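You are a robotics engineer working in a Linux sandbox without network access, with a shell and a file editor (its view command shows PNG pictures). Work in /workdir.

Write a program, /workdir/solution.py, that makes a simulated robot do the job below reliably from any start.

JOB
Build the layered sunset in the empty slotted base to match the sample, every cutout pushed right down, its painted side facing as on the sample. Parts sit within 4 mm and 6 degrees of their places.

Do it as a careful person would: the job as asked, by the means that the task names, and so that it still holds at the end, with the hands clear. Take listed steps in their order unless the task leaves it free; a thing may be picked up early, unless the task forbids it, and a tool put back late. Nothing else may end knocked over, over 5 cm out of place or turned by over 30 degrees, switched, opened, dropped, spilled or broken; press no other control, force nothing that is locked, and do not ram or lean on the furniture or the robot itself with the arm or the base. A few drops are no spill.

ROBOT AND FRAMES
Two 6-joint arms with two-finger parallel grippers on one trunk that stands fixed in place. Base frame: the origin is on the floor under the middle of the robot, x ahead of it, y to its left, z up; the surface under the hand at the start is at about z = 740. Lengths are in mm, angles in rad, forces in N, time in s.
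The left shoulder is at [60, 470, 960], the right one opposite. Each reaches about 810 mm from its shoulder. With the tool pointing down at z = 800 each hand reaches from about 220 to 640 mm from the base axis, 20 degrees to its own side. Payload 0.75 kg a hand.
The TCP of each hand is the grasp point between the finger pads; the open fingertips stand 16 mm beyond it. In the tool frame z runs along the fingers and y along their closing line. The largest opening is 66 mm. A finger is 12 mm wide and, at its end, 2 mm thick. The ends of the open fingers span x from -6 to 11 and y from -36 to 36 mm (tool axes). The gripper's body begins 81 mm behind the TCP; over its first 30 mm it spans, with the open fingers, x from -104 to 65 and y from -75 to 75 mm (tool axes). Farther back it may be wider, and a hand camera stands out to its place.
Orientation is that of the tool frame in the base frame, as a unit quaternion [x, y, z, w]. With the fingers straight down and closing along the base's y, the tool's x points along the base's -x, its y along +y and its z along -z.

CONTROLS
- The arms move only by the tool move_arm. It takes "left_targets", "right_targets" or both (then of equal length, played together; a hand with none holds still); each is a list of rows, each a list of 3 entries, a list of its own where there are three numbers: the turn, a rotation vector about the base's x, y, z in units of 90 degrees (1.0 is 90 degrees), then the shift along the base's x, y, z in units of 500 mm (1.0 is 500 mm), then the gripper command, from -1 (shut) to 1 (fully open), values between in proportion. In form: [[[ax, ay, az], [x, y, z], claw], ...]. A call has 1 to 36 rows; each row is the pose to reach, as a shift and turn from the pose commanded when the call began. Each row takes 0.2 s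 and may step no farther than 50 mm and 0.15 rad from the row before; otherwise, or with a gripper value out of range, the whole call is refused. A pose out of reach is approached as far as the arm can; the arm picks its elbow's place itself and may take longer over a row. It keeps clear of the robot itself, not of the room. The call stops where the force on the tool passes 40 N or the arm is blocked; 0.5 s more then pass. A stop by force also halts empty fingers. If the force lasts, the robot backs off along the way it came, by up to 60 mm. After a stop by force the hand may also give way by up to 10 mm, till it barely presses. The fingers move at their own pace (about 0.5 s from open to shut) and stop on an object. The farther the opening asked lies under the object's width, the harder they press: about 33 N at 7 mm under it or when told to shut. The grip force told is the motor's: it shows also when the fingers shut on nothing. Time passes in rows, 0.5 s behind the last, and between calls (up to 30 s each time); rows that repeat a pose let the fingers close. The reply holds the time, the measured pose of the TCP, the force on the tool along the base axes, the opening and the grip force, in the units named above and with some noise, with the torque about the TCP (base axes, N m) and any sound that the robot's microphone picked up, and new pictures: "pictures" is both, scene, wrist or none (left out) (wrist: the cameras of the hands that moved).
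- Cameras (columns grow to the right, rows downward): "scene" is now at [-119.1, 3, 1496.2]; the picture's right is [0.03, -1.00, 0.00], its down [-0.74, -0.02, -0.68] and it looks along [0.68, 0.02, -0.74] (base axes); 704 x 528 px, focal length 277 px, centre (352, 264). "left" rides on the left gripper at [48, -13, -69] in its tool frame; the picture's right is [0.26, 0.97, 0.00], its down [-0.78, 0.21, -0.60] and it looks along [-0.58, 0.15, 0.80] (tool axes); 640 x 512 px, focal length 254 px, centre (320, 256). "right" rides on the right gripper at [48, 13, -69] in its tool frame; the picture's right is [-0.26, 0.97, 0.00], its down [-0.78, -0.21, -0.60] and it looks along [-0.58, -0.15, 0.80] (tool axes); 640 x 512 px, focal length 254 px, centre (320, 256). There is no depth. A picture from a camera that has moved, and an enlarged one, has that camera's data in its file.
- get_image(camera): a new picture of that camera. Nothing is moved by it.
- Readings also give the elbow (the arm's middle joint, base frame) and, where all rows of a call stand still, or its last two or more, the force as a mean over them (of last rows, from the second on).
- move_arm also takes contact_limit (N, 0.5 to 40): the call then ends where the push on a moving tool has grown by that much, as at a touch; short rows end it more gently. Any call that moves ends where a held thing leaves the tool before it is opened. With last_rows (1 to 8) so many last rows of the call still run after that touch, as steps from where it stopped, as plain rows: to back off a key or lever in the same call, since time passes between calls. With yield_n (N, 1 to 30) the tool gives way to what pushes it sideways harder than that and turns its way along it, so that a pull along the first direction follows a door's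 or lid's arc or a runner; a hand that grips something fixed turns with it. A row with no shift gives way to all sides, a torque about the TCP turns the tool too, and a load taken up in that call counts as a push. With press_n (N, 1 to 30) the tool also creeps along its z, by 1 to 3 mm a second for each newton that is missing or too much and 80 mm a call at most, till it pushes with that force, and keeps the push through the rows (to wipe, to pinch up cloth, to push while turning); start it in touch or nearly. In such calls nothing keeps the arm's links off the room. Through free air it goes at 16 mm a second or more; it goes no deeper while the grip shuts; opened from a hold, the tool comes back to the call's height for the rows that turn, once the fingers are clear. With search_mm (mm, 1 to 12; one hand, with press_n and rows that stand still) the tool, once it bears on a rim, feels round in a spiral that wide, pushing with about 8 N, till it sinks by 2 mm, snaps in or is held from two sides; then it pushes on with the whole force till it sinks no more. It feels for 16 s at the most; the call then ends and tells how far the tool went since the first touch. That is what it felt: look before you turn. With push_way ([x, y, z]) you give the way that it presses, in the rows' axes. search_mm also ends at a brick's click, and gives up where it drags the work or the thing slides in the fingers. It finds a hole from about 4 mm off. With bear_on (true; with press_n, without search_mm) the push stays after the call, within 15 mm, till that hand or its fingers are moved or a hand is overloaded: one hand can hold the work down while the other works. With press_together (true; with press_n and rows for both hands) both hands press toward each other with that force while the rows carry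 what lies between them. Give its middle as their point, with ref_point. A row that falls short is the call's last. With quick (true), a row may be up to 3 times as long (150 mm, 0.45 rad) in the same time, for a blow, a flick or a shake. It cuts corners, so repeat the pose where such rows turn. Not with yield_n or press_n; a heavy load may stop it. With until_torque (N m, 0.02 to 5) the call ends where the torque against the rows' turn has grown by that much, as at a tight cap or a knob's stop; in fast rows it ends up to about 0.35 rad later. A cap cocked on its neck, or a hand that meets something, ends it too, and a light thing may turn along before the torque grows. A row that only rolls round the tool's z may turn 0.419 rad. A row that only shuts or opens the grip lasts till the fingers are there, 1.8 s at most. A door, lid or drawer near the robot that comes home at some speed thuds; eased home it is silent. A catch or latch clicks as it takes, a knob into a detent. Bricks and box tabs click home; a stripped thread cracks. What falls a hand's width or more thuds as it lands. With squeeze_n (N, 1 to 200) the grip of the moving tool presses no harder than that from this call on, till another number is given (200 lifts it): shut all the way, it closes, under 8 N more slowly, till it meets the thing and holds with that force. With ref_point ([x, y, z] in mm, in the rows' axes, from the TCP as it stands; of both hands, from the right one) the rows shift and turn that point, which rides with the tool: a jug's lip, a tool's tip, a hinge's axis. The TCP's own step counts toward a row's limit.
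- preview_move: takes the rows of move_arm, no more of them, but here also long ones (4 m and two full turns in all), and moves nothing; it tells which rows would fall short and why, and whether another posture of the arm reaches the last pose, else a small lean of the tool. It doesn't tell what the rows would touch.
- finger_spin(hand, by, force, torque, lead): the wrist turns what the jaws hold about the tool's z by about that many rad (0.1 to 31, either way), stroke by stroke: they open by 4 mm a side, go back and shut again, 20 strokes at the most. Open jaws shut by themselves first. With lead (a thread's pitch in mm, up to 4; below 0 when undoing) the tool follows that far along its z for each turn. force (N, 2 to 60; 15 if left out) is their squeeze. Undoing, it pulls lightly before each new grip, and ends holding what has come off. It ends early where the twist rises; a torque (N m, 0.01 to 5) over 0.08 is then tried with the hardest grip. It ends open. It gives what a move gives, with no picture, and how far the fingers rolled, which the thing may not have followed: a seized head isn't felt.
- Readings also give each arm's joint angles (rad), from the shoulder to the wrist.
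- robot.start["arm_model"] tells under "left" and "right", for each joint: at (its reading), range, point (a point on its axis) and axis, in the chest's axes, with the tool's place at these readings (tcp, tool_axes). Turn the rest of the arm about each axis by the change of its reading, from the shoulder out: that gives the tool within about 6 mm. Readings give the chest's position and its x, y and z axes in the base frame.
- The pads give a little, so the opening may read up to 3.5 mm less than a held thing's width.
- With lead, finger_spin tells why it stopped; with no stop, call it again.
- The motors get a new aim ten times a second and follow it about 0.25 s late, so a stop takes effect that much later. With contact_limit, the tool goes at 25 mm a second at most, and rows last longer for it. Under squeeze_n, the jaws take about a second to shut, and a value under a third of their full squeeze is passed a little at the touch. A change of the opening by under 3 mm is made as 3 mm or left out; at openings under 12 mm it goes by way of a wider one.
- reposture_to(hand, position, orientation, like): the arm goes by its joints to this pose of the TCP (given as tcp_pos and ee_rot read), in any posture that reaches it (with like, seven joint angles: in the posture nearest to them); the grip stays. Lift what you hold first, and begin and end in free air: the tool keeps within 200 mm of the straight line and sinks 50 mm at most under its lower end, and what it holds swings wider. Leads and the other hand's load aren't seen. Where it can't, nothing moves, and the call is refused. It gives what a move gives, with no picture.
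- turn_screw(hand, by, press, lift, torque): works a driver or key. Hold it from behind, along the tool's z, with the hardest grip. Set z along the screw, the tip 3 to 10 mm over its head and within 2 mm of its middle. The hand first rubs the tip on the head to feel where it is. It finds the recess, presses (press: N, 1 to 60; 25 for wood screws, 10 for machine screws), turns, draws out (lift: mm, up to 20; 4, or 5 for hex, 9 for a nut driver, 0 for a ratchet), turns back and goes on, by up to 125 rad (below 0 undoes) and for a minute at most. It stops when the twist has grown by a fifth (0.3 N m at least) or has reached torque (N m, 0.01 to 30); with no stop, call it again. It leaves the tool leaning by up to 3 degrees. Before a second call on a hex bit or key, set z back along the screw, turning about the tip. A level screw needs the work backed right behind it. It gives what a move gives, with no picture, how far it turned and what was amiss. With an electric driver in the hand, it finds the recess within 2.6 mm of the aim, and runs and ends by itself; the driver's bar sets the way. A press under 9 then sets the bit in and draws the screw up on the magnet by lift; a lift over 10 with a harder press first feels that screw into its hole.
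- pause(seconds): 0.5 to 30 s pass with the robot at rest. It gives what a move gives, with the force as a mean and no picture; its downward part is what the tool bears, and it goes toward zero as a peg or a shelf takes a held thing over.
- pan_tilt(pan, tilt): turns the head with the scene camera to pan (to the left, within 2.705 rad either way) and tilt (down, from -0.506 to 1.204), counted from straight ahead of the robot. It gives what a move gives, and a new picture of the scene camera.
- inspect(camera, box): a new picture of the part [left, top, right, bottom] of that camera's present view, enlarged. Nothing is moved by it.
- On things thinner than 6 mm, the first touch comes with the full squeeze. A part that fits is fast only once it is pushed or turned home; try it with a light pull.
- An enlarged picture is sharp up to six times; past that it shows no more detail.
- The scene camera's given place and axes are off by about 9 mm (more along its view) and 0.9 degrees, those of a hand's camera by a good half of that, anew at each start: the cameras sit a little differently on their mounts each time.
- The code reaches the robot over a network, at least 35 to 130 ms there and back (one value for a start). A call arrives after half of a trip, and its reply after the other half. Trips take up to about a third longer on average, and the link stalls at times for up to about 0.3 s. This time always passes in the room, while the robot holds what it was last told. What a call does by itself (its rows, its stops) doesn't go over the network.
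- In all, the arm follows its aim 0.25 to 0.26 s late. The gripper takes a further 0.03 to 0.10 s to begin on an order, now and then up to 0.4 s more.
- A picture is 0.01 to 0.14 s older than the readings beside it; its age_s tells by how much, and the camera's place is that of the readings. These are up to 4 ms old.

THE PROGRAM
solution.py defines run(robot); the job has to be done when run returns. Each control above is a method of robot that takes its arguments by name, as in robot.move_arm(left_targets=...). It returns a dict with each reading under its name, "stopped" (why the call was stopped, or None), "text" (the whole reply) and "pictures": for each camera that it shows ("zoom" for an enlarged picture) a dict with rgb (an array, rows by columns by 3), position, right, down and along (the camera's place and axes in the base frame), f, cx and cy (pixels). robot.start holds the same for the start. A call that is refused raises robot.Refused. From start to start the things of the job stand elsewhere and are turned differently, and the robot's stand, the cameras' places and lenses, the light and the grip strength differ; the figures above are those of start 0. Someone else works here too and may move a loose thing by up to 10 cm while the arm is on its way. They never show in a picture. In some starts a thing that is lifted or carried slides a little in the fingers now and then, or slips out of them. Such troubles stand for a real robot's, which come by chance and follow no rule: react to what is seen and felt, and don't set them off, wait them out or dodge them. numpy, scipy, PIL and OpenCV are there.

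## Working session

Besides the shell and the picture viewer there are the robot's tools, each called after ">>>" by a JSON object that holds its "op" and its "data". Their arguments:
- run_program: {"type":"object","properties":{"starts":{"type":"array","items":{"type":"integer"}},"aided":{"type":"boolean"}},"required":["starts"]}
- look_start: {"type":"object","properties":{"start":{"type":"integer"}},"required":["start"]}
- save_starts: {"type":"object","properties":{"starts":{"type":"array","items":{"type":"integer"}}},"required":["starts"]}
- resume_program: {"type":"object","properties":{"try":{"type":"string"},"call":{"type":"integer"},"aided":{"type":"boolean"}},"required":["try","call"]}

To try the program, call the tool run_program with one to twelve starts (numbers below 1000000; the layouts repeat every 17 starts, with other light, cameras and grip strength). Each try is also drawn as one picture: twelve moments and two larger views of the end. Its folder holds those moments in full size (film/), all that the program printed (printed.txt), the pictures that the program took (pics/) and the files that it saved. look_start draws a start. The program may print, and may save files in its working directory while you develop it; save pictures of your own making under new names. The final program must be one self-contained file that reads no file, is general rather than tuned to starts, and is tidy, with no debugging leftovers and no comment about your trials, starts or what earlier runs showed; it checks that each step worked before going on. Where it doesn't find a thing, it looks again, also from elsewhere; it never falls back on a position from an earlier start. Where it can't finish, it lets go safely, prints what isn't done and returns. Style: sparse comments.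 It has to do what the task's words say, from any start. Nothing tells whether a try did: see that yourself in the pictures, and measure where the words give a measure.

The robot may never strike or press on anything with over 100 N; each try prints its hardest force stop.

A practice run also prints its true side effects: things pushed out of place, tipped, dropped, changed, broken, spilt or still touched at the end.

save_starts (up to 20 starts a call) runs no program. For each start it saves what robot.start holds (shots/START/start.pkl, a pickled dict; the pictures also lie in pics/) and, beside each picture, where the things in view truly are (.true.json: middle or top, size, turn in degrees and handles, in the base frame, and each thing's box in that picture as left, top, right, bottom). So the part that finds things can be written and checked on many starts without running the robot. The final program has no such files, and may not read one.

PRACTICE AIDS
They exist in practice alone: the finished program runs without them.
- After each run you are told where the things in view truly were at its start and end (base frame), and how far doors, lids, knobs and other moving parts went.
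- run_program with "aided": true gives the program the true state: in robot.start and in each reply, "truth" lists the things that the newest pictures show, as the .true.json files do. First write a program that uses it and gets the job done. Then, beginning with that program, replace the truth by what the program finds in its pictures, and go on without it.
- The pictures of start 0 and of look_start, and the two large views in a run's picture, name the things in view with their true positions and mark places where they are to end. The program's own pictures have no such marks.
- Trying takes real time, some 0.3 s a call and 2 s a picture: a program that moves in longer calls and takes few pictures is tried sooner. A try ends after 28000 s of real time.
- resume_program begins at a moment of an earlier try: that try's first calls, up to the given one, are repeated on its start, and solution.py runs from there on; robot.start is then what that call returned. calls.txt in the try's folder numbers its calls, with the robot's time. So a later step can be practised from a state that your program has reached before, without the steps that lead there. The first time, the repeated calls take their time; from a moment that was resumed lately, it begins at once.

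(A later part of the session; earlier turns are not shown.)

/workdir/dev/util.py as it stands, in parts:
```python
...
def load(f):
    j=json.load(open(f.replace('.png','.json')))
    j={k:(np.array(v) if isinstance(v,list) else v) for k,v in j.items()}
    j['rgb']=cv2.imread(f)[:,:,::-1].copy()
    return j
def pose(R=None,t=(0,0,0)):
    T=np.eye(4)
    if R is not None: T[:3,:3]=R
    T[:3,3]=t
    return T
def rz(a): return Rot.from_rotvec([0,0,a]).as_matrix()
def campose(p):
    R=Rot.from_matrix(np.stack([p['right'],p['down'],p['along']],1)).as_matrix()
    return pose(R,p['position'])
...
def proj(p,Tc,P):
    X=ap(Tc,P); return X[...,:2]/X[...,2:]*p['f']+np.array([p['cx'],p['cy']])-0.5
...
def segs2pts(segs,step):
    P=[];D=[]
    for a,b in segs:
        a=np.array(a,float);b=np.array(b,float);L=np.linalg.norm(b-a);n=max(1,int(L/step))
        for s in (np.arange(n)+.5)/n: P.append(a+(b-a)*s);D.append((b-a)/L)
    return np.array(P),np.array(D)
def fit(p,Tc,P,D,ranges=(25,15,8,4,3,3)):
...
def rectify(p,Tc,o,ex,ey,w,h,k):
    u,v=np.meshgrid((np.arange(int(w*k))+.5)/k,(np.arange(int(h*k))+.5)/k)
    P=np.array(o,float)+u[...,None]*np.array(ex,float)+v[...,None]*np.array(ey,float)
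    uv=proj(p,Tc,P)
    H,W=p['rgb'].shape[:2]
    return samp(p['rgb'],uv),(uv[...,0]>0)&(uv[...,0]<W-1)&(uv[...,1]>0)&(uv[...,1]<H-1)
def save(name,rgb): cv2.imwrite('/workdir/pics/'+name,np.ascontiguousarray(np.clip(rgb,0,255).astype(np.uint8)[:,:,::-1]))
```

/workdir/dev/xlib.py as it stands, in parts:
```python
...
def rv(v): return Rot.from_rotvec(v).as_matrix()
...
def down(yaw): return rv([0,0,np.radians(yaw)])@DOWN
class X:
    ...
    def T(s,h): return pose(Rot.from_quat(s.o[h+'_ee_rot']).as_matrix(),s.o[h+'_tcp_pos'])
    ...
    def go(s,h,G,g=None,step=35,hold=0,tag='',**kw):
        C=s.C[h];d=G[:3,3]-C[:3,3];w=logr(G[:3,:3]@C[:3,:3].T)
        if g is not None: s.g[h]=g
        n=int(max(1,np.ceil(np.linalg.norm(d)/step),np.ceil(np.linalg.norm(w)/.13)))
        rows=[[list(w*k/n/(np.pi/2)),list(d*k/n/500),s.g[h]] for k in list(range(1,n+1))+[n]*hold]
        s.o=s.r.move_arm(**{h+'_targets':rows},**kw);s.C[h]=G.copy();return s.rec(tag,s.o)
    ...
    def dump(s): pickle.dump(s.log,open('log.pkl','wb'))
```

View /workdir/pics/t.png

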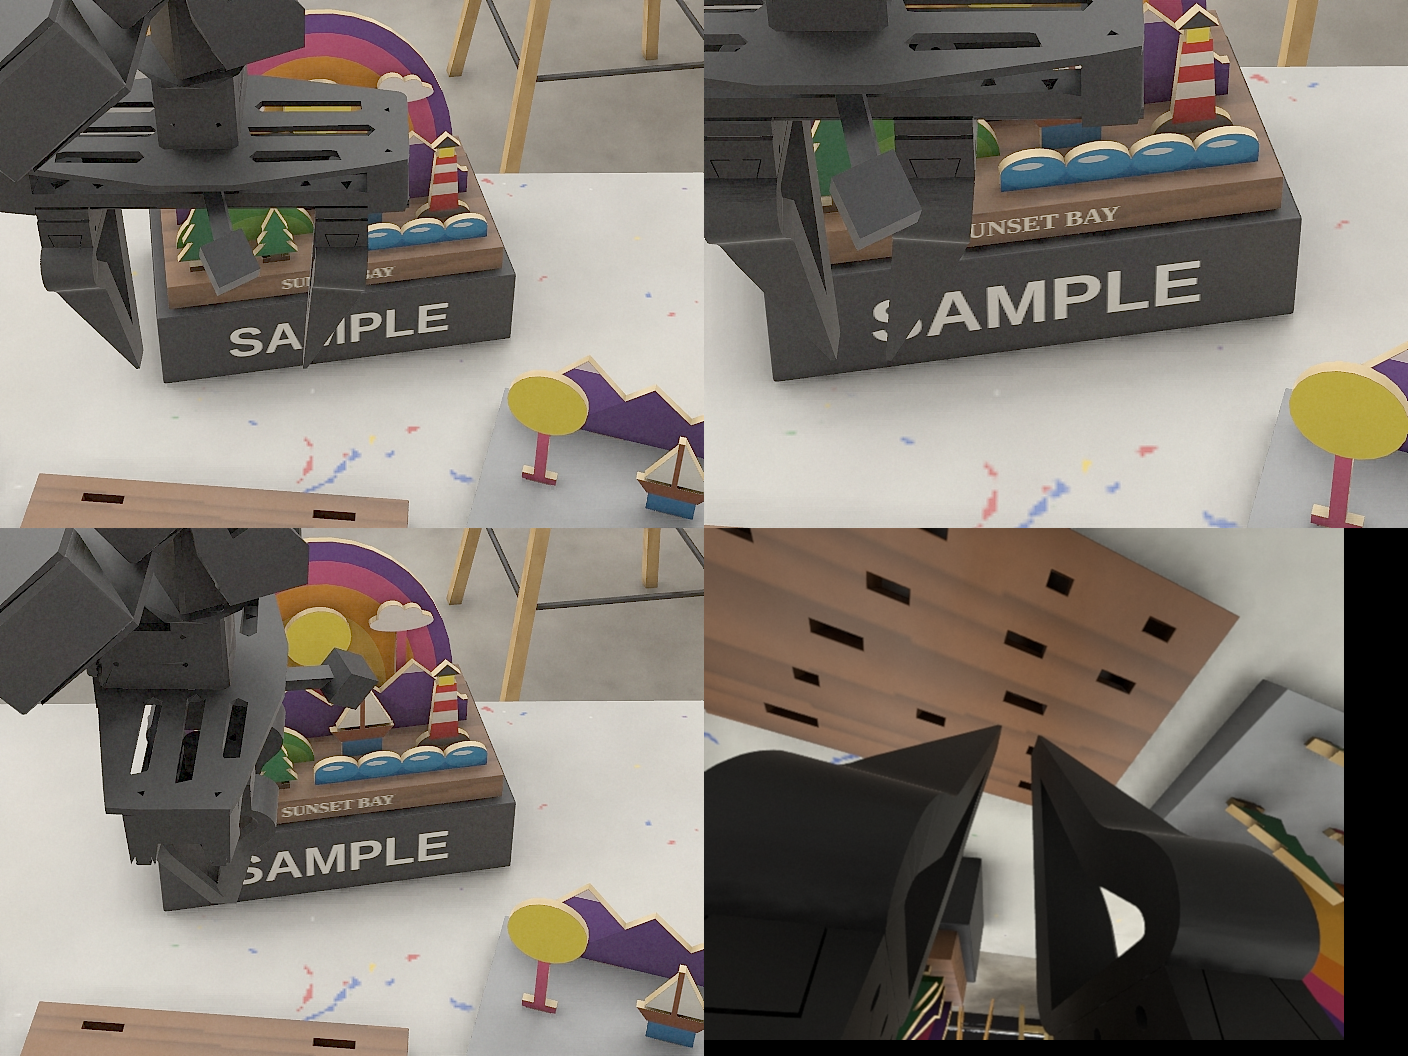

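```bash
cd /workdir/dev; cat >> util.py <<'EOF'
SLOTS=[(-98,-56,14),(-46,-56,10),(14,-56,20),(90,-56,20),(-92,-28,20),(-40,-28,20),(26,-28,18),(92,-28,22),(-50,0,24),(50,0,24),(-68,28,12),(0,28,16),(68,28,12),(-80,56,28),(80,56,28)]
def rect(x,y,a,b,z=0):
    c=[(x-a/2,y-b/2,z),(x+a/2,y-b/2,z),(x+a/2,y+b/2,z),(x-a/2,y+b/2,z)]
    return [(c[i],c[(i+1)%4]) for i in range(4)]
def logr(R): return Rot.from_matrix(R).as_rotvec()
def tool(o,h): return pose(Rot.from_quat(o[h+'_ee_rot']).as_matrix(),o[h+'_tcp_pos'])
np.set_printoptions(suppress=True,linewidth=200,precision=2)
EOF
cat > m3.py <<'EOF'
from util import *
import pickle
log=pickle.load(open('../runs/006_start1/log.pkl','rb'))
segs=rect(0,0,260,146)
for x,y,a in SLOTS: segs+=rect(x,y,a+1,6.55)
P,D=segs2pts(segs,1.5)
Tw=pose(rz(np.radians(-95)),[420,88,764])
Tc=None
for tag,o,C in log:
    if 'left' not in o.get('pictures',{}): continue
    p=o['pictures']['left'];E=tool(o,'left');K=np.linalg.inv(E)@campose(p)
    if Tc is None:
        Tc=np.linalg.inv(campose(p))@Tw
        ip=np.float32([[184,59],[133,105],[355,53],[454,100],[321,115],[411,153],[321,174],[226,189],[102,148],[87,187]])
        uv=proj(p,Tc,[(x,y,0) for x,y,a in SLOTS]);print(uv.round(),K)
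        k=np.linalg.norm(ip[:,None]-uv,axis=2).argmin(1);print(k)
        ok,r,t=cv2.solvePnP(np.float32([(x,y,0) for x,y,a in SLOTS])[k],ip,np.array([[p['f'],0,320],[0,p['f'],256],[0,0,1]]),None)
        Tc=pose(cv2.Rodrigues(r)[0],t.ravel())
    uv=proj(p,Tc,P);v=(uv[:,1]<195)
    Tc,r,ok=fit(p,Tc,P[v],D[v],(8,5,3,2,2))
    V=Tw@np.linalg.inv(Tc)@np.linalg.inv(K)
    f=lambda T:np.r_[T[:3,3]-[400,88,850],np.degrees(logr(T[:3,:3]@np.diag([-1.,1,-1])))]
    print(tag,f(C['left']).round(1),f(E).round(1),f(V).round(1),round(np.median(abs(r[ok])),2))
EOF
python3 m3.py
```

```text
[[ 453.  100.]
 [ 353.   53.]
 [ 212.  -15.]
 [ -28. -128.]
 [ 410.  153.]
 [ 319.  116.]
 [ 178.   58.]
 [  -2.  -15.]
 [ 319.  175.]
 [ 124.  106.]
 [ 330.  225.]
 [ 222.  191.]
 [  92.  150.]
 [ 332.  262.]
 [  78.  189.]] [[  0.26  -0.78  -0.58  48.08]
 [  0.97   0.2    0.15 -12.9 ]
 [ -0.    -0.6    0.8  -68.88]
 [  0.     0.     0.     1.  ]]
[ 6  9  1  0  5  4  8 11 12 14]
s [0. 0. 0. 0. 0. 0.] [ 23.8  50.6 -12.7   0.   -0.7   0. ] [ 22.4  51.  -10.3  -1.3  -1.6  -0.1] 0.23
t0 [0.5 0.  0.  0.  0.  0. ] [ 23.   51.5 -14.9   0.1  -0.6   0. ] [ 22.   51.9 -12.8  -1.2  -1.4  -0.1] 0.22
t0 [1. 0. 0. 0. 0. 0.] [ 23.   51.5 -15.1   0.1  -0.6   0. ] [ 22.   51.8 -13.1  -1.2  -1.4  -0.1] 0.22
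t0 [1.5 0.  0.  0.  0.  0. ] [ 23.   51.6 -15.2   0.1  -0.6   0. ] [ 22.   52.  -13.2  -1.2  -1.4  -0.1] 0.22
t0 [2. 0. 0. 0. 0. 0.] [ 23.   51.7 -15.4   0.1  -0.6   0. ] [ 21.9  52.1 -13.4  -1.2  -1.4  -0.1] 0.22
t0 [2.5 0.  0.  0.  0.  0. ] [ 22.9  51.9 -15.6   0.1  -0.6   0. ] [ 21.8  52.3 -13.7  -1.1  -1.5  -0.1] 0.21
t0 [3. 0. 0. 0. 0. 0.] [ 22.9  52.  -15.8   0.1  -0.6   0. ] [ 21.7  52.5 -13.9  -1.1  -1.5  -0.1] 0.21
t0 [2.5 0.  0.  0.  0.  0. ] [ 22.9  52.  -15.9   0.1  -0.6   0. ] [ 21.7  52.4 -14.   -1.1  -1.5  -0.1] 0.21
t0 [2. 0. 0. 0. 0. 0.] [ 22.3  52.3 -16.5   0.2  -0.5   0. ] [ 21.2  52.6 -14.7  -1.   -1.3  -0.1] 0.22
t0 [1.5 0.  0.  0.  0.  0. ] [ 22.2  52.4 -16.7   0.2  -0.5   0. ] [ 21.1  52.8 -14.9  -1.   -1.3  -0.1] 0.22
t0 [1. 0. 0. 0. 0. 0.] [ 22.3  52.4 -16.9   0.2  -0.5   0. ] [ 21.2  52.7 -15.1  -1.   -1.3  -0.1] 0.25
t0 [0.5 0.  0.  0.  0.  0. ] [ 21.1  53.7 -18.5   0.5  -0.3   0. ] [ 20.1  53.8 -16.3  -0.8  -1.2  -0.1] 0.22
t0 [0. 0. 0. 0. 0. 0.] [ 21.1  53.7 -18.7   0.3  -0.3   0. ] [ 20.2  53.8 -16.7  -0.9  -1.1  -0.1] 0.24
t0 [-0.5  0.   0.   0.   0.   0. ] [ 20.6  54.3 -19.4   0.5  -0.3   0. ] [ 19.7  54.5 -17.6  -0.8  -1.   -0.1] 0.25
t0 [-1.  0.  0.  0.  0.  0.] [ 20.5  54.3 -19.4   0.5  -0.3   0. ] [ 19.5  54.5 -17.5  -0.8  -1.1  -0.1] 0.24
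t0 [-1.5  0.   0.   0.   0.   0. ] [ 20.5  54.4 -19.5   0.5  -0.2   0. ] [ 19.6  54.7 -17.7  -0.8  -0.9  -0.1] 0.25
t0 [-2.  0.  0.  0.  0.  0.] [ 20.4  54.5 -19.6   0.5  -0.2   0. ] [ 19.5  54.7 -17.7  -0.8  -1.   -0.1] 0.22
t0 [0. 0. 0. 0. 0. 0.] [ 20.2  54.7 -19.6   0.5  -0.2   0. ] [ 19.2  54.9 -17.7  -0.7  -1.   -0.1] 0.25
t0 [2. 0. 0. 0. 0. 0.] [ 19.5  55.  -19.5   0.6  -0.1   0. ] [ 18.7  55.2 -17.6  -0.6  -0.9  -0.1] 0.24
t0 [0. 0. 0. 0. 0. 0.] [ 19.6  54.9 -19.5   0.6  -0.1   0. ] [ 18.8  55.  -17.7  -0.6  -0.9  -0.1] 0.22
t0 [-2.  0.  0.  0.  0.  0.] [ 19.3  55.5 -20.7   0.6  -0.1   0. ] [ 18.5  55.4 -19.   -0.7  -0.9  -0.1] 0.22
t0 [-1.  0.  0.  0.  0.  0.] [ 18.9  55.8 -21.3   0.7   0.    0. ] [ 18.   55.8 -19.7  -0.5  -0.7  -0.1] 0.25
t0 [0. 0. 0. 0. 0. 0.] [ 18.8  55.8 -21.2   0.7   0.    0. ] [ 18.   55.8 -19.5  -0.5  -0.8  -0.1] 0.22
t1 [0.  0.5 0.  0.  0.  0. ] [ 18.9  55.8 -21.1   0.7   0.    0. ] [ 18.   55.8 -19.4  -0.5  -0.8  -0.1] 0.23
t1 [0. 1. 0. 0. 0. 0.] [ 18.9  55.7 -21.1   0.7   0.    0. ] [ 18.1  55.7 -19.5  -0.5  -0.8  -0.1] 0.23
t1 [0.  1.5 0.  0.  0.  0. ] [ 18.9  55.7 -21.    0.7   0.    0. ] [ 18.   55.7 -19.3  -0.5  -0.8  -0.1] 0.23
t1 [0. 2. 0. 0. 0. 0.] [ 18.8  55.8 -21.5   0.6   0.    0. ] [ 17.9  55.8 -19.5  -0.6  -0.8  -0.1] 0.23
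t1 [0.  2.5 0.  0.  0.  0. ] [ 18.7  55.9 -21.6   0.6   0.    0. ] [ 17.8  55.9 -19.7  -0.6  -0.8  -0.1] 0.21
t1 [0. 3. 0. 0. 0. 0.] [ 18.7  56.  -21.6   0.6   0.    0. ] [ 17.8  56.  -19.6  -0.6  -0.8  -0.1] 0.21
t1 [0.  2.5 0.  0.  0.  0. ] [ 18.6  56.1 -21.6   0.7   0.    0. ] [ 17.7  56.2 -19.6  -0.5  -0.8  -0.1] 0.24
t1 [0. 2. 0. 0. 0. 0.] [ 18.5  56.3 -21.6   0.7   0.1   0. ] [ 17.7  56.4 -19.7  -0.6  -0.6  -0.1] 0.21
t1 [0.  1.5 0.  0.  0.  0. ] [ 18.5  56.3 -21.5   0.7   0.    0. ] [ 17.6  56.4 -19.6  -0.5  -0.8  -0.1] 0.25
t1 [0. 1. 0. 0. 0. 0.] [ 18.6  56.2 -21.4   0.7   0.    0. ] [ 17.8  56.4 -19.4  -0.5  -0.7  -0.1] 0.24
t1 [0.  0.5 0.  0.  0.  0. ] [ 18.2  56.2 -21.3   0.7   0.1   0. ] [ 17.3  56.3 -19.3  -0.5  -0.7  -0.1] 0.24
t1 [0. 0. 0. 0. 0. 0.] [ 18.3  56.1 -21.2   0.7   0.1   0. ] [ 17.4  56.2 -19.2  -0.5  -0.6  -0.1] 0.22
t1 [ 0.  -0.5  0.   0.   0.   0. ] [ 18.4  56.1 -21.1   0.7   0.1   0. ] [ 17.5  56.2 -19.1  -0.5  -0.6  -0.1] 0.26
t1 [ 0. -1.  0.  0.  0.  0.] [ 18.2  56.2 -21.    0.8   0.1   0. ] [ 17.4  56.3 -19.1  -0.4  -0.7  -0.1] 0.21
t1 [ 0.  -1.5  0.   0.   0.   0. ] [ 18.4  56.  -20.4   0.7   0.1   0. ] [ 17.4  56.  -18.5  -0.5  -0.6  -0.1] 0.23
t1 [ 0. -2.  0.  0.  0.  0.] [ 19.2  55.4 -19.6   0.6   0.    0. ] [ 18.2  55.5 -17.7  -0.7  -0.7  -0.1] 0.23
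t1 [0. 0. 0. 0. 0. 0.] [ 19.2  55.3 -19.5   0.6   0.    0. ] [ 18.3  55.4 -17.6  -0.7  -0.7  -0.1] 0.23
t1 [0. 2. 0. 0. 0. 0.] [ 19.4  55.2 -19.6   0.6  -0.1   0. ] [ 18.5  55.3 -17.6  -0.6  -0.8  -0.1] 0.26
t1 [0. 0. 0. 0. 0. 0.] [ 19.3  55.3 -19.7   0.6  -0.1   0. ] [ 18.3  55.5 -17.7  -0.7  -0.9  -0.1] 0.23
t1 [ 0. -2.  0.  0.  0.  0.] [ 19.4  55.3 -19.6   0.6  -0.1   0. ] [ 18.5  55.4 -17.7  -0.7  -0.8  -0.1] 0.23
t1 [ 0. -1.  0.  0.  0.  0.] [ 19.4  55.2 -19.6   0.6  -0.1   0. ] [ 18.5  55.3 -17.7  -0.7  -0.8  -0.1] 0.23
t1 [0. 0. 0. 0. 0. 0.] [ 19.5  55.1 -19.6   0.6  -0.1   0. ] [ 18.4  55.3 -17.6  -0.7  -0.9  -0.1] 0.23
t2 [0.  0.  0.5 0.  0.  0. ] [ 19.4  55.1 -19.6   0.6  -0.1   0. ] [ 18.4  55.2 -17.7  -0.7  -0.9  -0.1] 0.24
t2 [0. 0. 1. 0. 0. 0.] [ 19.3  55.1 -19.6   0.6  -0.1   0. ] [ 18.3  55.1 -17.6  -0.6  -0.8  -0.1] 0.23
t2 [0.  0.  1.5 0.  0.  0. ] [ 19.4  55.1 -19.5   0.6  -0.1   0. ] [ 18.4  55.2 -17.6  -0.7  -0.8  -0.1] 0.24
t2 [0. 0. 2. 0. 0. 0.] [ 19.1  55.4 -19.5   0.6   0.    0. ] [ 18.1  55.5 -17.6  -0.6  -0.7  -0.1] 0.22
t2 [0.  0.  2.5 0.  0.  0. ] [ 19.1  55.4 -19.4   0.6   0.    0. ] [ 18.1  55.5 -17.4  -0.7  -0.8  -0.1] 0.23
t2 [0. 0. 3. 0. 0. 0.] [ 18.9  55.5 -19.3   0.7   0.1   0. ] [ 17.9  55.6 -17.3  -0.5  -0.6  -0.1] 0.22
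t2 [0.  0.  2.5 0.  0.  0. ] [ 18.8  55.6 -19.2   0.7   0.1   0. ] [ 17.8  55.6 -17.2  -0.5  -0.7  -0.1] 0.22
t2 [0. 0. 2. 0. 0. 0.] [ 18.8  55.6 -19.2   0.7   0.1   0. ] [ 17.9  55.7 -17.2  -0.5  -0.6  -0.1] 0.22
t2 [0.  0.  1.5 0.  0.  0. ] [ 18.9  55.5 -19.1   0.7   0.    0. ] [ 18.1  55.7 -17.3  -0.6  -0.7  -0.1] 0.25
t2 [0. 0. 1. 0. 0. 0.] [ 19.2  55.2 -19.1   0.6   0.    0. ] [ 18.3  55.4 -17.2  -0.6  -0.8  -0.1] 0.24
t2 [0.  0.  0.5 0.  0.  0. ] [ 19.3  55.1 -19.1   0.6  -0.1   0. ] [ 18.5  55.3 -17.2  -0.7  -0.9  -0.1] 0.24
t2 [0. 0. 0. 0. 0. 0.] [ 19.3  55.1 -19.1   0.6  -0.1   0. ] [ 18.5  55.3 -17.2  -0.7  -0.9  -0.1] 0.25
t2 [ 0.   0.  -0.5  0.   0.   0. ] [ 19.5  54.9 -19.1   0.5  -0.1   0. ] [ 18.6  55.1 -17.3  -0.8  -0.8  -0.1] 0.22
t2 [ 0.  0. -1.  0.  0.  0.] [ 19.8  54.6 -19.2   0.5  -0.3   0. ] [ 18.9  54.8 -17.4  -0.8  -1.1  -0.1] 0.22
t2 [ 0.   0.  -1.5  0.   0.   0. ] [ 19.8  54.6 -19.3   0.5  -0.3   0. ] [ 19.   54.8 -17.5  -0.8  -1.1  -0.1] 0.23
t2 [ 0.  0. -2.  0.  0.  0.] [ 19.8  54.6 -19.3   0.5  -0.3   0. ] [ 18.9  54.8 -17.5  -0.8  -1.1  -0.1] 0.23
t2 [0. 0. 0. 0. 0. 0.] [ 19.5  54.9 -19.4   0.5  -0.2   0. ] [ 18.7  55.1 -17.6  -0.8  -0.9  -0.1] 0.23
t2 [0. 0. 2. 0. 0. 0.] [ 18.7  55.4 -19.2   0.7   0.1   0. ] [ 17.7  55.5 -17.4  -0.6  -0.6  -0.1] 0.24
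t2 [0. 0. 0. 0. 0. 0.] [ 19.2  54.9 -19.1   0.6  -0.1   0. ] [ 18.3  55.2 -17.1  -0.7  -0.9  -0.1] 0.24
t2 [ 0.  0. -2.  0.  0.  0.] [ 20.   54.2 -19.    0.5  -0.3   0. ] [ 18.9  54.2 -16.9  -0.8  -1.1  -0.1] 0.21
t2 [ 0.  0. -1.  0.  0.  0.] [ 20.   54.2 -19.1   0.5  -0.3   0. ] [ 19.   54.3 -17.1  -0.8  -1.1  -0.1] 0.22
t2 [0. 0. 0. 0. 0. 0.] [ 19.9  54.4 -19.1   0.5  -0.2   0. ] [ 18.8  54.5 -17.   -0.8  -1.   -0.1] 0.23
r0 [0.  0.  0.  0.5 0.  0. ] [ 19.1  56.  -19.    0.9   0.    0. ] [ 18.2  56.2 -17.2  -0.3  -0.7  -0.1] 0.22
r0 [0. 0. 0. 1. 0. 0.] [ 19.4  56.5 -16.6   1.3   0.1   0.1] [ 18.3  56.8 -14.9   0.   -0.5  -0. ] 0.25
r0 [0.  0.  0.  1.5 0.  0. ] [ 20.2  56.2 -16.9   1.6   0.1   0.1] [ 19.3  56.4 -15.2   0.4  -0.6   0. ] 0.23
r0 [0. 0. 0. 2. 0. 0.] [ 19.4  56.4 -16.6   2.4  -0.2   0.1] [ 18.5  56.5 -15.    1.1  -0.9  -0. ] 0.24
r0 [0.  0.  0.  1.5 0.  0. ] [ 19.5  55.3 -16.8   2.1  -0.3   0.2] [ 18.6  55.3 -15.1   0.8  -1.    0.1] 0.22
r0 [0. 0. 0. 1. 0. 0.] [ 19.6  53.5 -16.9   1.5  -0.3  -0.1] [ 18.7  53.4 -15.2   0.3  -1.   -0.2] 0.25
r0 [0.  0.  0.  0.5 0.  0. ] [ 19.4  52.  -16.8   0.9  -0.1  -0.1] [ 18.5  52.2 -15.   -0.3  -0.9  -0.2] 0.22
r0 [0. 0. 0. 0. 0. 0.] [ 20.4  51.  -17.1   0.7  -0.3  -0.1] [ 19.4  51.2 -15.3  -0.6  -1.1  -0.2] 0.23
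r0 [ 0.   0.   0.  -0.5  0.   0. ] [ 19.2  51.8 -20.8   0.3  -0.2  -0.1] [ 18.3  52.  -19.   -0.9  -1.   -0.2] 0.22
r0 [ 0.  0.  0. -1.  0.  0.] [ 18.7  52.1 -21.8  -0.1   0.   -0.2] [ 17.8  52.3 -19.8  -1.3  -0.8  -0.3] 0.25
r0 [ 0.   0.   0.  -1.5  0.   0. ] [ 18.5  52.1 -22.6  -0.5   0.3  -0.2] [ 17.7  52.3 -20.3  -1.7  -0.4  -0.3] 0.22
r0 [ 0.  0.  0. -2.  0.  0.] [ 17.9  52.9 -26.   -1.    0.3  -0.2] [ 17.   53.1 -24.   -2.2  -0.5  -0.3] 0.22
r0 [ 0.  0.  0. -1.  0.  0.] [ 17.3  56.1 -25.3  -0.1   0.5   0.1] [ 15.9  52.7 -24.6  -1.5  -0.3   0.2] 0.31
r0 [ 0.  0.  0. -0.  0.  0.] [ 18.7  57.6 -22.3   0.7   0.5   0.2] [ 17.5  53.6 -21.8  -0.8   0.    0.2] 0.35
r1 [ 0.   0.   0.  -0.   0.5  0. ] [ 19.1  56.8 -20.2   0.8   0.6   0.2] [ 18.2  57.1 -18.4  -0.4  -0.2   0.2] 0.24
r1 [ 0.  0.  0. -0.  1.  0.] [ 19.2  56.7 -20.    0.8   0.6   0.2] [ 18.3  56.9 -18.1  -0.4  -0.2   0.1] 0.22
r1 [ 0.   0.   0.  -0.   1.5  0. ] [ 18.8  55.9 -17.1   0.8   1.1   0.3] [ 18.1  56.1 -15.4  -0.5   0.4   0.2] 0.21
r1 [ 0.  0.  0. -0.  2.  0.] [ 16.9  54.2 -17.6   0.3   1.7  -0.1] [ 16.1  54.5 -16.   -0.9   0.9  -0.2] 0.22
r1 [ 0.   0.   0.  -0.   1.5  0. ] [ 18.1  53.5 -17.5   0.2   1.4  -0.2] [ 17.4  53.8 -15.9  -1.    0.6  -0.3] 0.22
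r1 [ 0.  0.  0. -0.  1.  0.] [ 19.1  54.6 -17.5   0.5   1.1  -0.3] [ 17.9  54.3 -15.6  -0.8   0.4  -0.4] 0.21
r1 [ 0.   0.   0.  -0.   0.5  0. ] [ 21.4  54.3 -17.5   0.3   0.5   0.2] [ 20.3  54.6 -15.8  -0.9  -0.2   0.1] 0.21
r1 [ 0.  0.  0. -0.  0. -0.] [ 22.6  53.6 -18.6   0.2   0.    0.2] [ 21.8  54.  -16.7  -1.   -0.8   0.2] 0.24
r1 [ 0.   0.   0.  -0.  -0.5 -0. ] [ 23.3  54.6 -19.4   0.6  -0.3   0.2] [ 22.5  54.6 -17.4  -0.7  -1.1   0.1] 0.27
r1 [ 0.  0.  0. -0. -1. -0.] [ 22.1  55.1 -21.8   0.7  -0.6   0.3] [ 21.1  55.6 -19.9  -0.6  -1.4   0.3] 0.26
r1 [ 0.   0.   0.  -0.  -1.5 -0. ] [ 21.   56.1 -24.7   1.   -1.   -0.2] [ 19.9  56.5 -22.7  -0.3  -1.8  -0.3] 0.24
r1 [ 0.  0.  0. -0. -2. -0.] [ 19.9  56.2 -25.8   0.9  -1.3  -0.2] [ 19.1  56.4 -23.9  -0.3  -2.   -0.3] 0.25
r1 [ 0.  0.  0. -0. -1. -0.] [ 18.   56.9 -25.6   1.   -0.7   0. ] [ 17.2  57.2 -23.7  -0.2  -1.4  -0.1] 0.24
r1 [ 0.  0.  0. -0. -0. -0.] [ 16.7  54.4 -20.4   1.    0.2   0. ] [ 15.8  54.7 -18.7  -0.2  -0.5  -0.1] 0.22
r2 [ 0.   0.   0.  -0.  -0.   0.5] [ 17.6  53.6 -20.2   0.7   0.    0. ] [ 16.8  53.8 -18.4  -0.5  -0.7  -0.1] 0.22
r2 [ 0.  0.  0. -0. -0.  1.] [ 16.8  54.2 -20.1   0.9   0.2   0.5] [ 16.   54.3 -18.2  -0.3  -0.5   0.3] 0.21
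r2 [ 0.   0.   0.  -0.  -0.   1.5] [ 18.   53.6 -20.    0.7  -0.1   1. ] [ 17.1  53.7 -18.3  -0.6  -0.9   0.9] 0.24
r2 [ 0.  0.  0. -0. -0.  2.] [ 17.3  54.  -20.    0.9   0.1   1.5] [ 16.   54.5 -18.3  -0.3  -0.5   1.4] 0.24
r2 [ 0.   0.   0.  -0.  -0.   1.5] [ 17.5  53.9 -19.9   0.8   0.1   1.5] [ 16.4  54.1 -18.2  -0.5  -0.6   1.4] 0.22
r2 [ 0.  0.  0. -0. -0.  1.] [ 18.5  54.2 -19.7   0.6   0.1   0.9] [ 17.3  54.3 -17.8  -0.7  -0.5   0.9] 0.23
r2 [ 0.   0.   0.  -0.  -0.   0.5] [ 19.3  54.4 -19.6   0.6  -0.1   0.5] [ 18.3  54.5 -18.   -0.7  -0.9   0.4] 0.23
r2 [ 0.  0.  0. -0. -0.  0.] [ 19.3  54.4 -19.6   0.6  -0.1   0.2] [ 18.3  54.6 -17.6  -0.7  -0.9   0.1] 0.22
r2 [ 0.   0.   0.  -0.  -0.  -0.5] [ 19.3  54.4 -19.6   0.6  -0.1  -0.2] [ 18.4  54.5 -17.8  -0.6  -0.9  -0.3] 0.23
r2 [ 0.  0.  0. -0. -0. -1.] [ 19.1  54.6 -19.5   0.7   0.   -0.5] [ 18.3  54.8 -17.8  -0.6  -0.8  -0.5] 0.23
r2 [ 0.   0.   0.  -0.  -0.  -1.5] [ 18.8  54.9 -19.5   0.8   0.1  -1.4] [ 18.1  55.2 -17.5  -0.4  -0.6  -1.5] 0.24
r2 [ 0.  0.  0. -0. -0. -2.] [ 18.9  54.9 -19.4   0.8   0.1  -1.5] [ 18.   55.2 -17.3  -0.4  -0.7  -1.6] 0.21
r2 [ 0.  0.  0. -0. -0. -1.] [ 18.5  55.2 -19.3   0.9   0.2  -1.3] [ 17.5  55.2 -17.3  -0.3  -0.6  -1.4] 0.22
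r2 [ 0.  0.  0. -0. -0. -0.] [ 19.9  53.9 -19.5   0.5  -0.2  -0.3] [ 19.2  54.1 -17.8  -0.8  -1.   -0.5] 0.2
```

```bash
cd /workdir/dev; cat > m4.py <<'EOF'
from util import *
import pickle
log=pickle.load(open('../runs/006_start1/log.pkl','rb'))
f=lambda T:np.r_[T[:3,3],np.degrees(logr(T[:3,:3]@np.diag([-1.,1,-1])))]
for tag,o,C in log[:16]:
    if 'left_tcp_pos' in o: print(tag,o['clock'],f(C['left']).round(1),f(tool(o,'left')).round(1),o['left_joint angles'],o['left_force'],o['stopped'],o['left_gripper_width'])
print(log[-1][1].keys())
EOF
python3 m4.py; head -20 ../runs/006_start1/calls.txt
```

```text
 3.2 [ 413.9  370.8 1031.8    0.5    1.1   -0.1] [ 413.7  370.9 1031.9    0.5    1.1   -0.1] [0.274, 0.044, 0.0, 1.611, -0.002, 1.506, 0.272] [0.1, 1.0, 0.9] None 66.1
 6.3 [ 250.    0. 1150.    0.    0.    0.] [ 273.4   48.6 1138.7    0.3   -0.8   -0.5] [1.108, 0.644, 0.0, 0.307, -0.017, 2.189, 1.089] [-1.5, 3.8, -1.8] None 66.1
 9.3 [ 250.    0. 1150.    0.    0.    0.] [ 273.9   48.1 1135.9    0.8   -0.5   -0.3] [1.108, 0.663, 0.0, 0.283, -0.017, 2.206, 1.093] [-2.3, 3.6, -1.9] None 13.6
 12.7 [ 250.    0. 1150.    0.    0.   90.] [ 272.6   50.5 1133.2    1.5   -1.5   89.5] [1.108, 0.66, 0.0, 0.298, -0.019, 2.213, 2.658] [-1.2, 3.6, -1.9] None 13.6
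 16.0 [ 400.   88. 1000.    0.    0.    0.] [422.8 138.4 987.7   0.1  -0.6   0.5] [0.744, 0.476, 0.0, 1.134, -0.009, 1.525, 0.75] [0.7, -0.5, 1.2] None 13.6
s 17.7 [400.  88. 850.   0.   0.   0.] [423.8 138.6 837.3   0.   -0.7   0. ] [0.742, 0.616, 0.0, 1.417, -0.009, 1.101, 0.745] [0.8, -0.6, 1.8] None 13.6
t0 18.5 [400.5  88.  850.    0.    0.    0. ] [423.  139.5 835.1   0.1  -0.6   0. ] [0.742, 0.616, 0.0, 1.424, -0.009, 1.096, 0.745] [0.6, -1.6, 1.2] None 13.6
t0 19.4 [401.  88. 850.   0.   0.   0.] [423.  139.5 834.9   0.1  -0.6   0. ] [0.742, 0.616, 0.0, 1.424, -0.009, 1.094, 0.745] [-0.1, 0.1, 2.5] None 13.6
t0 20.2 [401.5  88.  850.    0.    0.    0. ] [423.  139.6 834.8   0.1  -0.6   0. ] [0.742, 0.616, 0.0, 1.424, -0.009, 1.094, 0.745] [-0.3, -0.1, 1.4] None 13.6
t0 21.1 [402.  88. 850.   0.   0.   0.] [423.  139.7 834.6   0.1  -0.6   0. ] [0.742, 0.616, 0.0, 1.424, -0.009, 1.094, 0.745] [-0.3, 0.5, 0.1] None 13.6
t0 21.9 [402.5  88.  850.    0.    0.    0. ] [422.9 139.9 834.4   0.1  -0.6   0. ] [0.742, 0.616, 0.0, 1.424, -0.009, 1.094, 0.745] [-0.3, 0.5, 0.9] None 13.6
t0 22.8 [403.  88. 850.   0.   0.   0.] [422.9 140.  834.2   0.1  -0.6   0. ] [0.742, 0.616, 0.0, 1.426, -0.009, 1.094, 0.745] [-0.1, -0.5, 2.3] None 13.6
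t0 23.7 [402.5  88.  850.    0.    0.    0. ] [422.9 140.  834.1   0.1  -0.6   0. ] [0.742, 0.618, 0.0, 1.426, -0.009, 1.094, 0.745] [-0.2, 0.7, 1.6] None 13.6
dict_keys(['stopped', 'clock', 'left_tcp_pos', 'left_ee_rot', 'left_force', 'left_ft_torque', 'left_gripper_width', 'left_grip_force', 'left_joint angles', 'left_elbow', 'right_tcp_pos', 'right_ee_rot', 'right_force', 'right_ft_torque', 'right_gripper_width', 'right_grip_force', 'right_joint angles', 'right_elbow', "left joints allow a turn about the tool's z of", 'chest position', 'chest axes', 'head pan, tilt', 'pictures'])
1 3.2 s move_arm
2 6.3 s move_arm
3 7.7 s pan_tilt
4 7.8 s inspect
5 9.3 s move_arm
6 9.4 s inspect
7 12.7 s move_arm
8 12.8 s inspect
9 16.0 s move_arm
10 17.7 s move_arm
11 18.5 s move_arm
12 19.4 s move_arm
13 20.2 s move_arm
14 21.1 s move_arm
15 21.9 s move_arm
16 22.8 s move_arm
17 23.7 s move_arm
18 24.5 s move_arm
19 25.4 s move_arm
20 26.2 s move_arm
```

```bash
cd /workdir/dev; cat >> xlib.py <<'EOF'
class Kin:
    def __init__(s,start,h):
        m=start['arm_model'][h];s.j=[0,1,3,4,5,6]
        A=np.array(start['chest axes']).T;c=np.array(start['chest position'])
        s.q0=np.array(m['at'])[s.j];s.p=np.array(m['point'])[s.j]@A.T+c;s.a=np.array(m['axis'])[s.j]@A.T;s.a/=np.linalg.norm(s.a,axis=1)[:,None]
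        s.T0=pose(Rot.from_matrix(A@np.array(m['tool_axes']).T).as_matrix(),A@m['tcp']+c)
    def fk(s,q,jac=False):
        T=np.eye(4);ax=[];pt=[]
        for i in range(6):
            ax.append(T[:3,:3]@s.a[i]);pt.append(T[:3,:3]@s.p[i]+T[:3,3])
            R=rv(s.a[i]*(q[i]-s.q0[i]));T=T@pose(R,s.p[i]-R@s.p[i])
        T=T@s.T0
        if not jac: return T
        ax=np.array(ax);return T,np.r_[np.cross(ax,T[:3,3]-np.array(pt)).T,ax.T]
    def ik(s,G,q):
        q=np.array(q,float)
        for i in range(30):
            T,J=s.fk(q,True);e=np.r_[G[:3,3]-T[:3,3],logr(G[:3,:3]@T[:3,:3].T)]
            d=np.linalg.solve(J,e);q+=d*min(1,.3/max(abs(d).max(),1e-9))
            if abs(d).max()<1e-7: break
        return q
EOF
cat > e2.py <<'EOF'
def run(robot):
    x=X(robot);k=Kin(robot.start,'left')
    x.go('right',pose(down(0),[250,-470,1100]))
    x.go('left',pose(down(0),[420,150,1000]))
    x.go('left',pose(down(0),[420,100,880]))
    q=k.ik(x.C['left'],np.array(x.o['left_joint angles'])[k.j])
    out=[]
    for j in range(6):
        st=.003 if j<3 else .005
        for s in [1]*8+[-1]*16+[1]*12+[-1]*4:
            q[j]+=s*st
            o=x.go('left',k.fk(q))
            out.append((j,q.copy(),np.array(o['left_joint angles'])[k.j],x.T('left'),o['left_force'],o['left_ft_torque'],o['clock']))
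    pickle.dump((out,k.__dict__),open('j.pkl','wb'))
EOF
cat xlib.py e2.py > ../solution.py
```

```text
(no output)
```

>>> {"op": "run_program", "data": {"starts": [1,35], "aided": true}}

```text
start 1: the program ran to its end; ended at 210 s after 243 calls; force stops 0; side effects: none; picture: runs/007_start1/film.png
truly, at the start (base frame, mm): slotted base middle [420.0, 88.0, 752.0], turned -95.0 degrees; sky panel middle [520.0, 398.0, 828.0], turned -94.0 degrees; lighthouse cutout middle [471.0, 496.0, 793.0], turned -94.0 degrees; cloud cutout middle [465.0, 411.0, 804.0], turned -94.0 degrees; tall pine cutout middle [459.0, 317.0, 791.0], turned -94.0 degrees; hill cutout middle [414.0, 460.0, 773.0], turned -94.0 degrees; short pine cutout middle [405.0, 325.0, 779.0], turned -94.0 degrees; mountain cutout middle [526.0, -243.0, 788.0], turned -108.0 degrees; sun cutout middle [501.0, -141.0, 804.0], turned -108.0 degrees; sailboat cutout middle [473.0, -227.0, 788.0], turned -108.0 degrees; cloud cutout middle [446.0, -312.0, 804.0], turned -108.0 degrees; wave cutout middle [421.0, -210.0, 763.0], turned -108.0 degrees; drying block middle [465.0, 401.0, 750.0], turned -94.0 degrees; drying block middle [473.0, -227.0, 750.0], turned -108.0 degrees
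truly, at the end (base frame, mm): slotted base middle [420.0, 88.0, 752.0], turned -95.0 degrees; sky panel middle [520.0, 398.0, 828.0], turned -94.0 degrees; lighthouse cutout middle [471.0, 496.0, 793.0], turned -94.0 degrees; cloud cutout middle [465.0, 411.0, 804.0], turned -94.0 degrees; tall pine cutout middle [459.0, 317.0, 791.0], turned -94.0 degrees; hill cutout middle [414.0, 460.0, 773.0], turned -94.0 degrees; short pine cutout middle [405.0, 325.0, 779.0], turned -94.0 degrees; mountain cutout middle [526.0, -243.0, 788.0], turned -108.0 degrees; sun cutout middle [501.0, -141.0, 804.0], turned -108.0 degrees; sailboat cutout middle [473.0, -227.0, 788.0], turned -108.0 degrees; cloud cutout middle [446.0, -312.0, 804.0], turned -108.0 degrees; wave cutout middle [421.0, -210.0, 763.0], turned -108.0 degrees; glued sunset sample middle [710.0, 12.0, 862.0], turned -80.0 degrees; drying block middle [465.0, 401.0, 750.0], turned -94.0 degrees; drying block middle [473.0, -227.0, 750.0], turned -108.0 degrees

start 35: the program ran to its end; ended at 198 s after 243 calls; force stops 0; side effects: none; picture: runs/007_start35/film.png
truly, at the start (base frame, mm): slotted base middle [420.0, 88.0, 752.0], turned -95.0 degrees; sky panel middle [520.0, 398.0, 828.0], turned -94.0 degrees; lighthouse cutout middle [471.0, 496.0, 793.0], turned -94.0 degrees; cloud cutout middle [465.0, 411.0, 804.0], turned -94.0 degrees; tall pine cutout middle [459.0, 317.0, 791.0], turned -94.0 degrees; hill cutout middle [414.0, 460.0, 773.0], turned -94.0 degrees; short pine cutout middle [405.0, 325.0, 779.0], turned -94.0 degrees; mountain cutout middle [526.0, -243.0, 788.0], turned -108.0 degrees; sun cutout middle [501.0, -141.0, 804.0], turned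 -108.0 degrees; sailboat cutout middle [473.0, -227.0, 788.0], turned -108.0 degrees; cloud cutout middle [446.0, -312.0, 804.0], turned -108.0 degrees; wave cutout middle [421.0, -210.0, 763.0], turned -108.0 degrees; drying block middle [465.0, 401.0, 750.0], turned -94.0 degrees; drying block middle [473.0, -227.0, 750.0], turned -108.0 degrees
truly, at the end (base frame, mm): slotted base middle [420.0, 88.0, 752.0], turned -95.0 degrees; sky panel middle [520.0, 398.0, 828.0], turned -94.0 degrees; lighthouse cutout middle [471.0, 496.0, 793.0], turned -94.0 degrees; cloud cutout middle [465.0, 411.0, 804.0], turned -94.0 degrees; tall pine cutout middle [459.0, 317.0, 791.0], turned -94.0 degrees; hill cutout middle [414.0, 460.0, 773.0], turned -94.0 degrees; short pine cutout middle [405.0, 325.0, 779.0], turned -94.0 degrees; mountain cutout middle [526.0, -243.0, 788.0], turned -108.0 degrees; sun cutout middle [501.0, -141.0, 804.0], turned -108.0 degrees; sailboat cutout middle [473.0, -227.0, 788.0], turned -108.0 degrees; cloud cutout middle [446.0, -312.0, 804.0], turned -108.0 degrees; wave cutout middle [421.0, -210.0, 763.0], turned -108.0 degrees; glued sunset sample middle [710.0, 12.0, 862.0], turned -80.0 degrees; drying block middle [465.0, 401.0, 750.0], turned -94.0 degrees; drying block middle [473.0, -227.0, 750.0], turned -108.0 degrees
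```

```bash
cd /workdir/dev; python3 -c "import matplotlib; print(matplotlib.__version__)"; cat > m5.py <<'EOF'
from util import *
import pickle
from xlib import Kin
im=np.full((700,1500,3),255,np.uint8)
for r,d in enumerate(sorted(glob.glob('../runs/007*'))):
    out,kd=pickle.load(open(d+'/j.pkl','rb'));k=Kin.__new__(Kin);k.__dict__=kd
    print(max(np.linalg.norm(k.fk(o[2])[:3,3]-o[3][:3,3]) for o in out))
    for j in range(6):
        O=[o for o in out if o[0]==j];c=np.array([o[1][j] for o in O]);m=np.array([o[2][j] for o in O])
        print(j,((c-m)*1000).round().astype(int))
        c0=c[-1];s=3500 if j<3 else 2400
        pts=np.c_[(c-c0)*s+125+250*j,175+350*r-(m-c0)*s].astype(np.int32)
        cv2.polylines(im,[pts],False,(255,0,0));[cv2.circle(im,tuple(map(int,p)),2,(0,0,0)) for p in pts]
        cv2.line(im,(250*j+25,275+350*r),(250*j+225,75+350*r),(180,180,180))
save('t.png',im)
EOF
python3 m5.py
```

```text
0.9503354469583144
0 [  3   2   2   3   4   2   0  -1  -4  -7  -6  -8  -9  -7  -8  -7  -7  -6  -8  -7  -8 -10  -9  -9  -6  -3   0   0   1  -1  -2   1  -1   0   2   3   0  -3  -6  -7]
1 [  1   4   7  10  13  11  14  17  14  10   7   4   1  -2  -5  -8 -11 -14 -16 -17 -17 -18 -21 -17 -14 -11  -8  -5  -2   1   4   7   8  11  11   7   2  -1  -4  -7]
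2 [-11 -10 -12  -9 -12 -14 -14 -13 -16 -19 -17 -13 -16 -17 -20 -20 -21 -19 -20 -18 -19 -22 -22 -19 -18 -17 -14 -11 -10 -10  -9  -6 -11  -8  -7  -8  -9 -12 -15 -18]
3 [15 18 14 19 10 15 15 15 10 12  7 12  7 13  6 11  6 12  7 12  7  2 10  5 10 15 14 19 14 12 17 17 11 13 18 14  7  6 11  8]
4 [10 15 11  4  9  7 11  9  7  4  2  2  6  6  1 -5  2 11  6  1 12  7  3  4 14 15 12 17 16 16 19 12 17 15  8 11  6  5  7  5]
5 [ -3  -2   3   3  -4  -1   0  -3  -8 -10 -15 -18 -11 -11 -10 -15 -19 -13 -18 -11 -16  -7  -7 -12  -7  -2  -4   1   6  -3  -1   0   5  -4   1  -1  -7  -7 -12 -14]
1.3040301868322006
0 [  2   1   2   4  -2   1   0   2  -1  -4  -7  -7  -6  -8 -11  -8  -6  -6  -7  -8  -6  -7  -7  -6  -3   0   3   2   2   0   1   0   2   3   1   2  -3  -6  -9  -8]
1 [  8  11  14  14  15  18  13  16  11   8   5   2  -1  -4  -7 -10 -13 -13 -16 -19 -20 -16 -17 -20 -14 -11  -8  -5  -2   1   4   7   8  11  14  17  14  11   8   4]
2 [-17 -14 -12 -16 -15 -12 -18 -15 -18 -21 -22 -25 -25 -26 -24 -21 -24 -24 -18 -21 -24 -22 -23 -26 -23 -22 -19 -18 -15 -13 -16 -13 -15 -12 -16 -16 -19 -22 -25 -27]
3 [16 14 13 12 17 14 15 17 10 10  7 14  9  8  4 11  6  1  9  5  4  4  4 12 13 15 16 18 10 12 12 13 16 18 18 16 11  6  6  6]
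4 [11 11 10 10 12  8  8 11  6  3  8  3 10  5  0  6  1  8  5 12  9  6 11  6 11  9 14 14 15 15 15 15 14 14 16 15  7  9  7  2]
5 [ -3  -4   0  -2  -3   1   6  -5 -10 -15 -18 -15 -20  -9 -14 -15  -6 -10 -15 -20 -12 -17  -7 -10  -3   0   5  -4  -1   1   6  -3  -3   2   0   5  -2  -7  -7 -12]Traceback (most recent call last):
  File "<string>", line 1, in <module>
    import matplotlib; print(matplotlib.__version__)
    ^^^^^^^^^^^^^^^^^
ModuleNotFoundError: No module named 'matplotlib'
```

```bash
cd /workdir/dev; cat > m6.py <<'EOF'
from util import *
import pickle
A=dict(sky=(0,55),lighthouse=(-95,0),cloud=(-10,0),tall=(85,0),hill=(-55,-55),short=(80,-55))
B=dict(mountain=(0,55),sun=(-90,0),boat=(0,0),cloud2=(90,0),wave=(0,-55))
views={'A':[],'B':[]}
for d in sorted(glob.glob('../runs/00[45]_start*')):
    T=ast.literal_eval(open(d+'/printed.txt').read().strip().splitlines()[-1])
    T=[t for t in T if t['name'] in('slotted base','drying block')]
    t=T[0];p=load(d+'/pics/003_zoom.png')
    g=cv2.GaussianBlur(p['rgb'][...,0].astype(np.float32),(0,0),1);m=(g<.5*cv2.morphologyEx(g,cv2.MORPH_CLOSE,np.ones((25,25)))).astype(np.uint8)
    n,lab,st,ce=cv2.connectedComponentsWithStats(m);Bl=ce[1:][(st[1:,4]>60)&(st[1:,4]<1500)]
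    Tw=pose(rz(np.radians(t['yaw'])),np.array(t['centre'])+[0,0,12]);Tc=np.linalg.inv(campose(p))@Tw
    P=np.array([(x,y,0) for x,y,a in SLOTS],float);uv=proj(p,Tc,P)
    best=max(((np.linalg.norm((uv+o)[:,None]-Bl,axis=2).min(1)<8).sum(),tuple(o)) for o in (Bl[:,None]-uv).reshape(-1,2))
    k=np.linalg.norm((uv+best[1])[:,None]-Bl,axis=2).argmin(1)
    from scipy.optimize import least_squares
    f=lambda e:np.r_[(proj(p,Tc@pose(Rot.from_rotvec(e[:3]/100).as_matrix(),e[3:]),P)-Bl[k]).ravel(),e*.01]
    e=least_squares(f,np.zeros(6),loss='soft_l1').x;Tc=Tc@pose(Rot.from_rotvec(e[:3]/100).as_matrix(),e[3:])
    segs=rect(0,0,260,146)
    for x,y,a in SLOTS: segs+=rect(x,y,a+1,6.55)
    Tc,r,ok=fit(p,Tc,*segs2pts(segs,2),(4,3,3))
    CW=Tc@np.linalg.inv(Tw)
    for i,t in enumerate(T[1:]):
        p=load(d+'/pics/00%d_zoom.png'%(4+i));Tc=CW@pose(rz(np.radians(t['yaw'])),np.array(t['centre'])+[0,0,10])
        cam=np.linalg.inv(Tc)[:3,3];segs=[((-130,-75,0),(130,-75,0)),((-130,-75,-20),(130,-75,-20)),((-130,-75,0),(-130,75,0)),((130,-75,0),(130,75,0)),((-130,75,0),(-124,75,0)),((124,75,0),(130,75,0))]
        for s in(-1,1):
            if cam[0]*s>200: segs.append(((130*s,-75,-20),(130*s,75,-20)))
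        Tc2,r,ok=fit(p,Tc,*segs2pts(segs,2),(10,6,4,3,3))
        q=(abs(r[ok])<.7).mean()
        if q>.8: views['A' if t['centre'][1]>0 else 'B'].append((d,p,Tc2))
print({k:len(v) for k,v in views.items()})
pickle.dump(views,open('views.pkl','wb'))
out={}
for blk,L in(('A',A),('B',B)):
    for y in(55,0,-55):
        acc=[rectify(p,Tc,(-125,y-3,155),(1,0,0),(0,0,-1),250,160,6) for d,p,Tc in views[blk]]
        a=np.array([np.where(v[...,None],i/p[1]['rgb'].mean()*110,np.nan) for (i,v),p in zip(acc,views[blk])],np.float32)
        out[blk,y]=np.nan_to_num(np.nanmedian(a,0))
def grid(im):
    im=(255*(np.clip(im,0,255)/255)**.7).astype(np.uint8).copy()
    for x in range(-120,121,10):
        for z in range(0,151,10): cv2.drawMarker(im,((x+125)*6,(155-z)*6),(0,255,255),0,7 if x%50 or z%50 else 17)
    return im
save('t.png',np.vstack([grid(out['A',0])[290:],grid(out['A',-55])[560:]]))
save('t2.png',np.vstack([grid(out['B',0])[290:],grid(out['B',55])[480:],grid(out['B',-55])[760:]]))
save('t3.png',grid(out['A',55]))
EOF
python3 m6.py 2>&1 | tail -3
```

```text
{'A': 13, 'B': 7}
```

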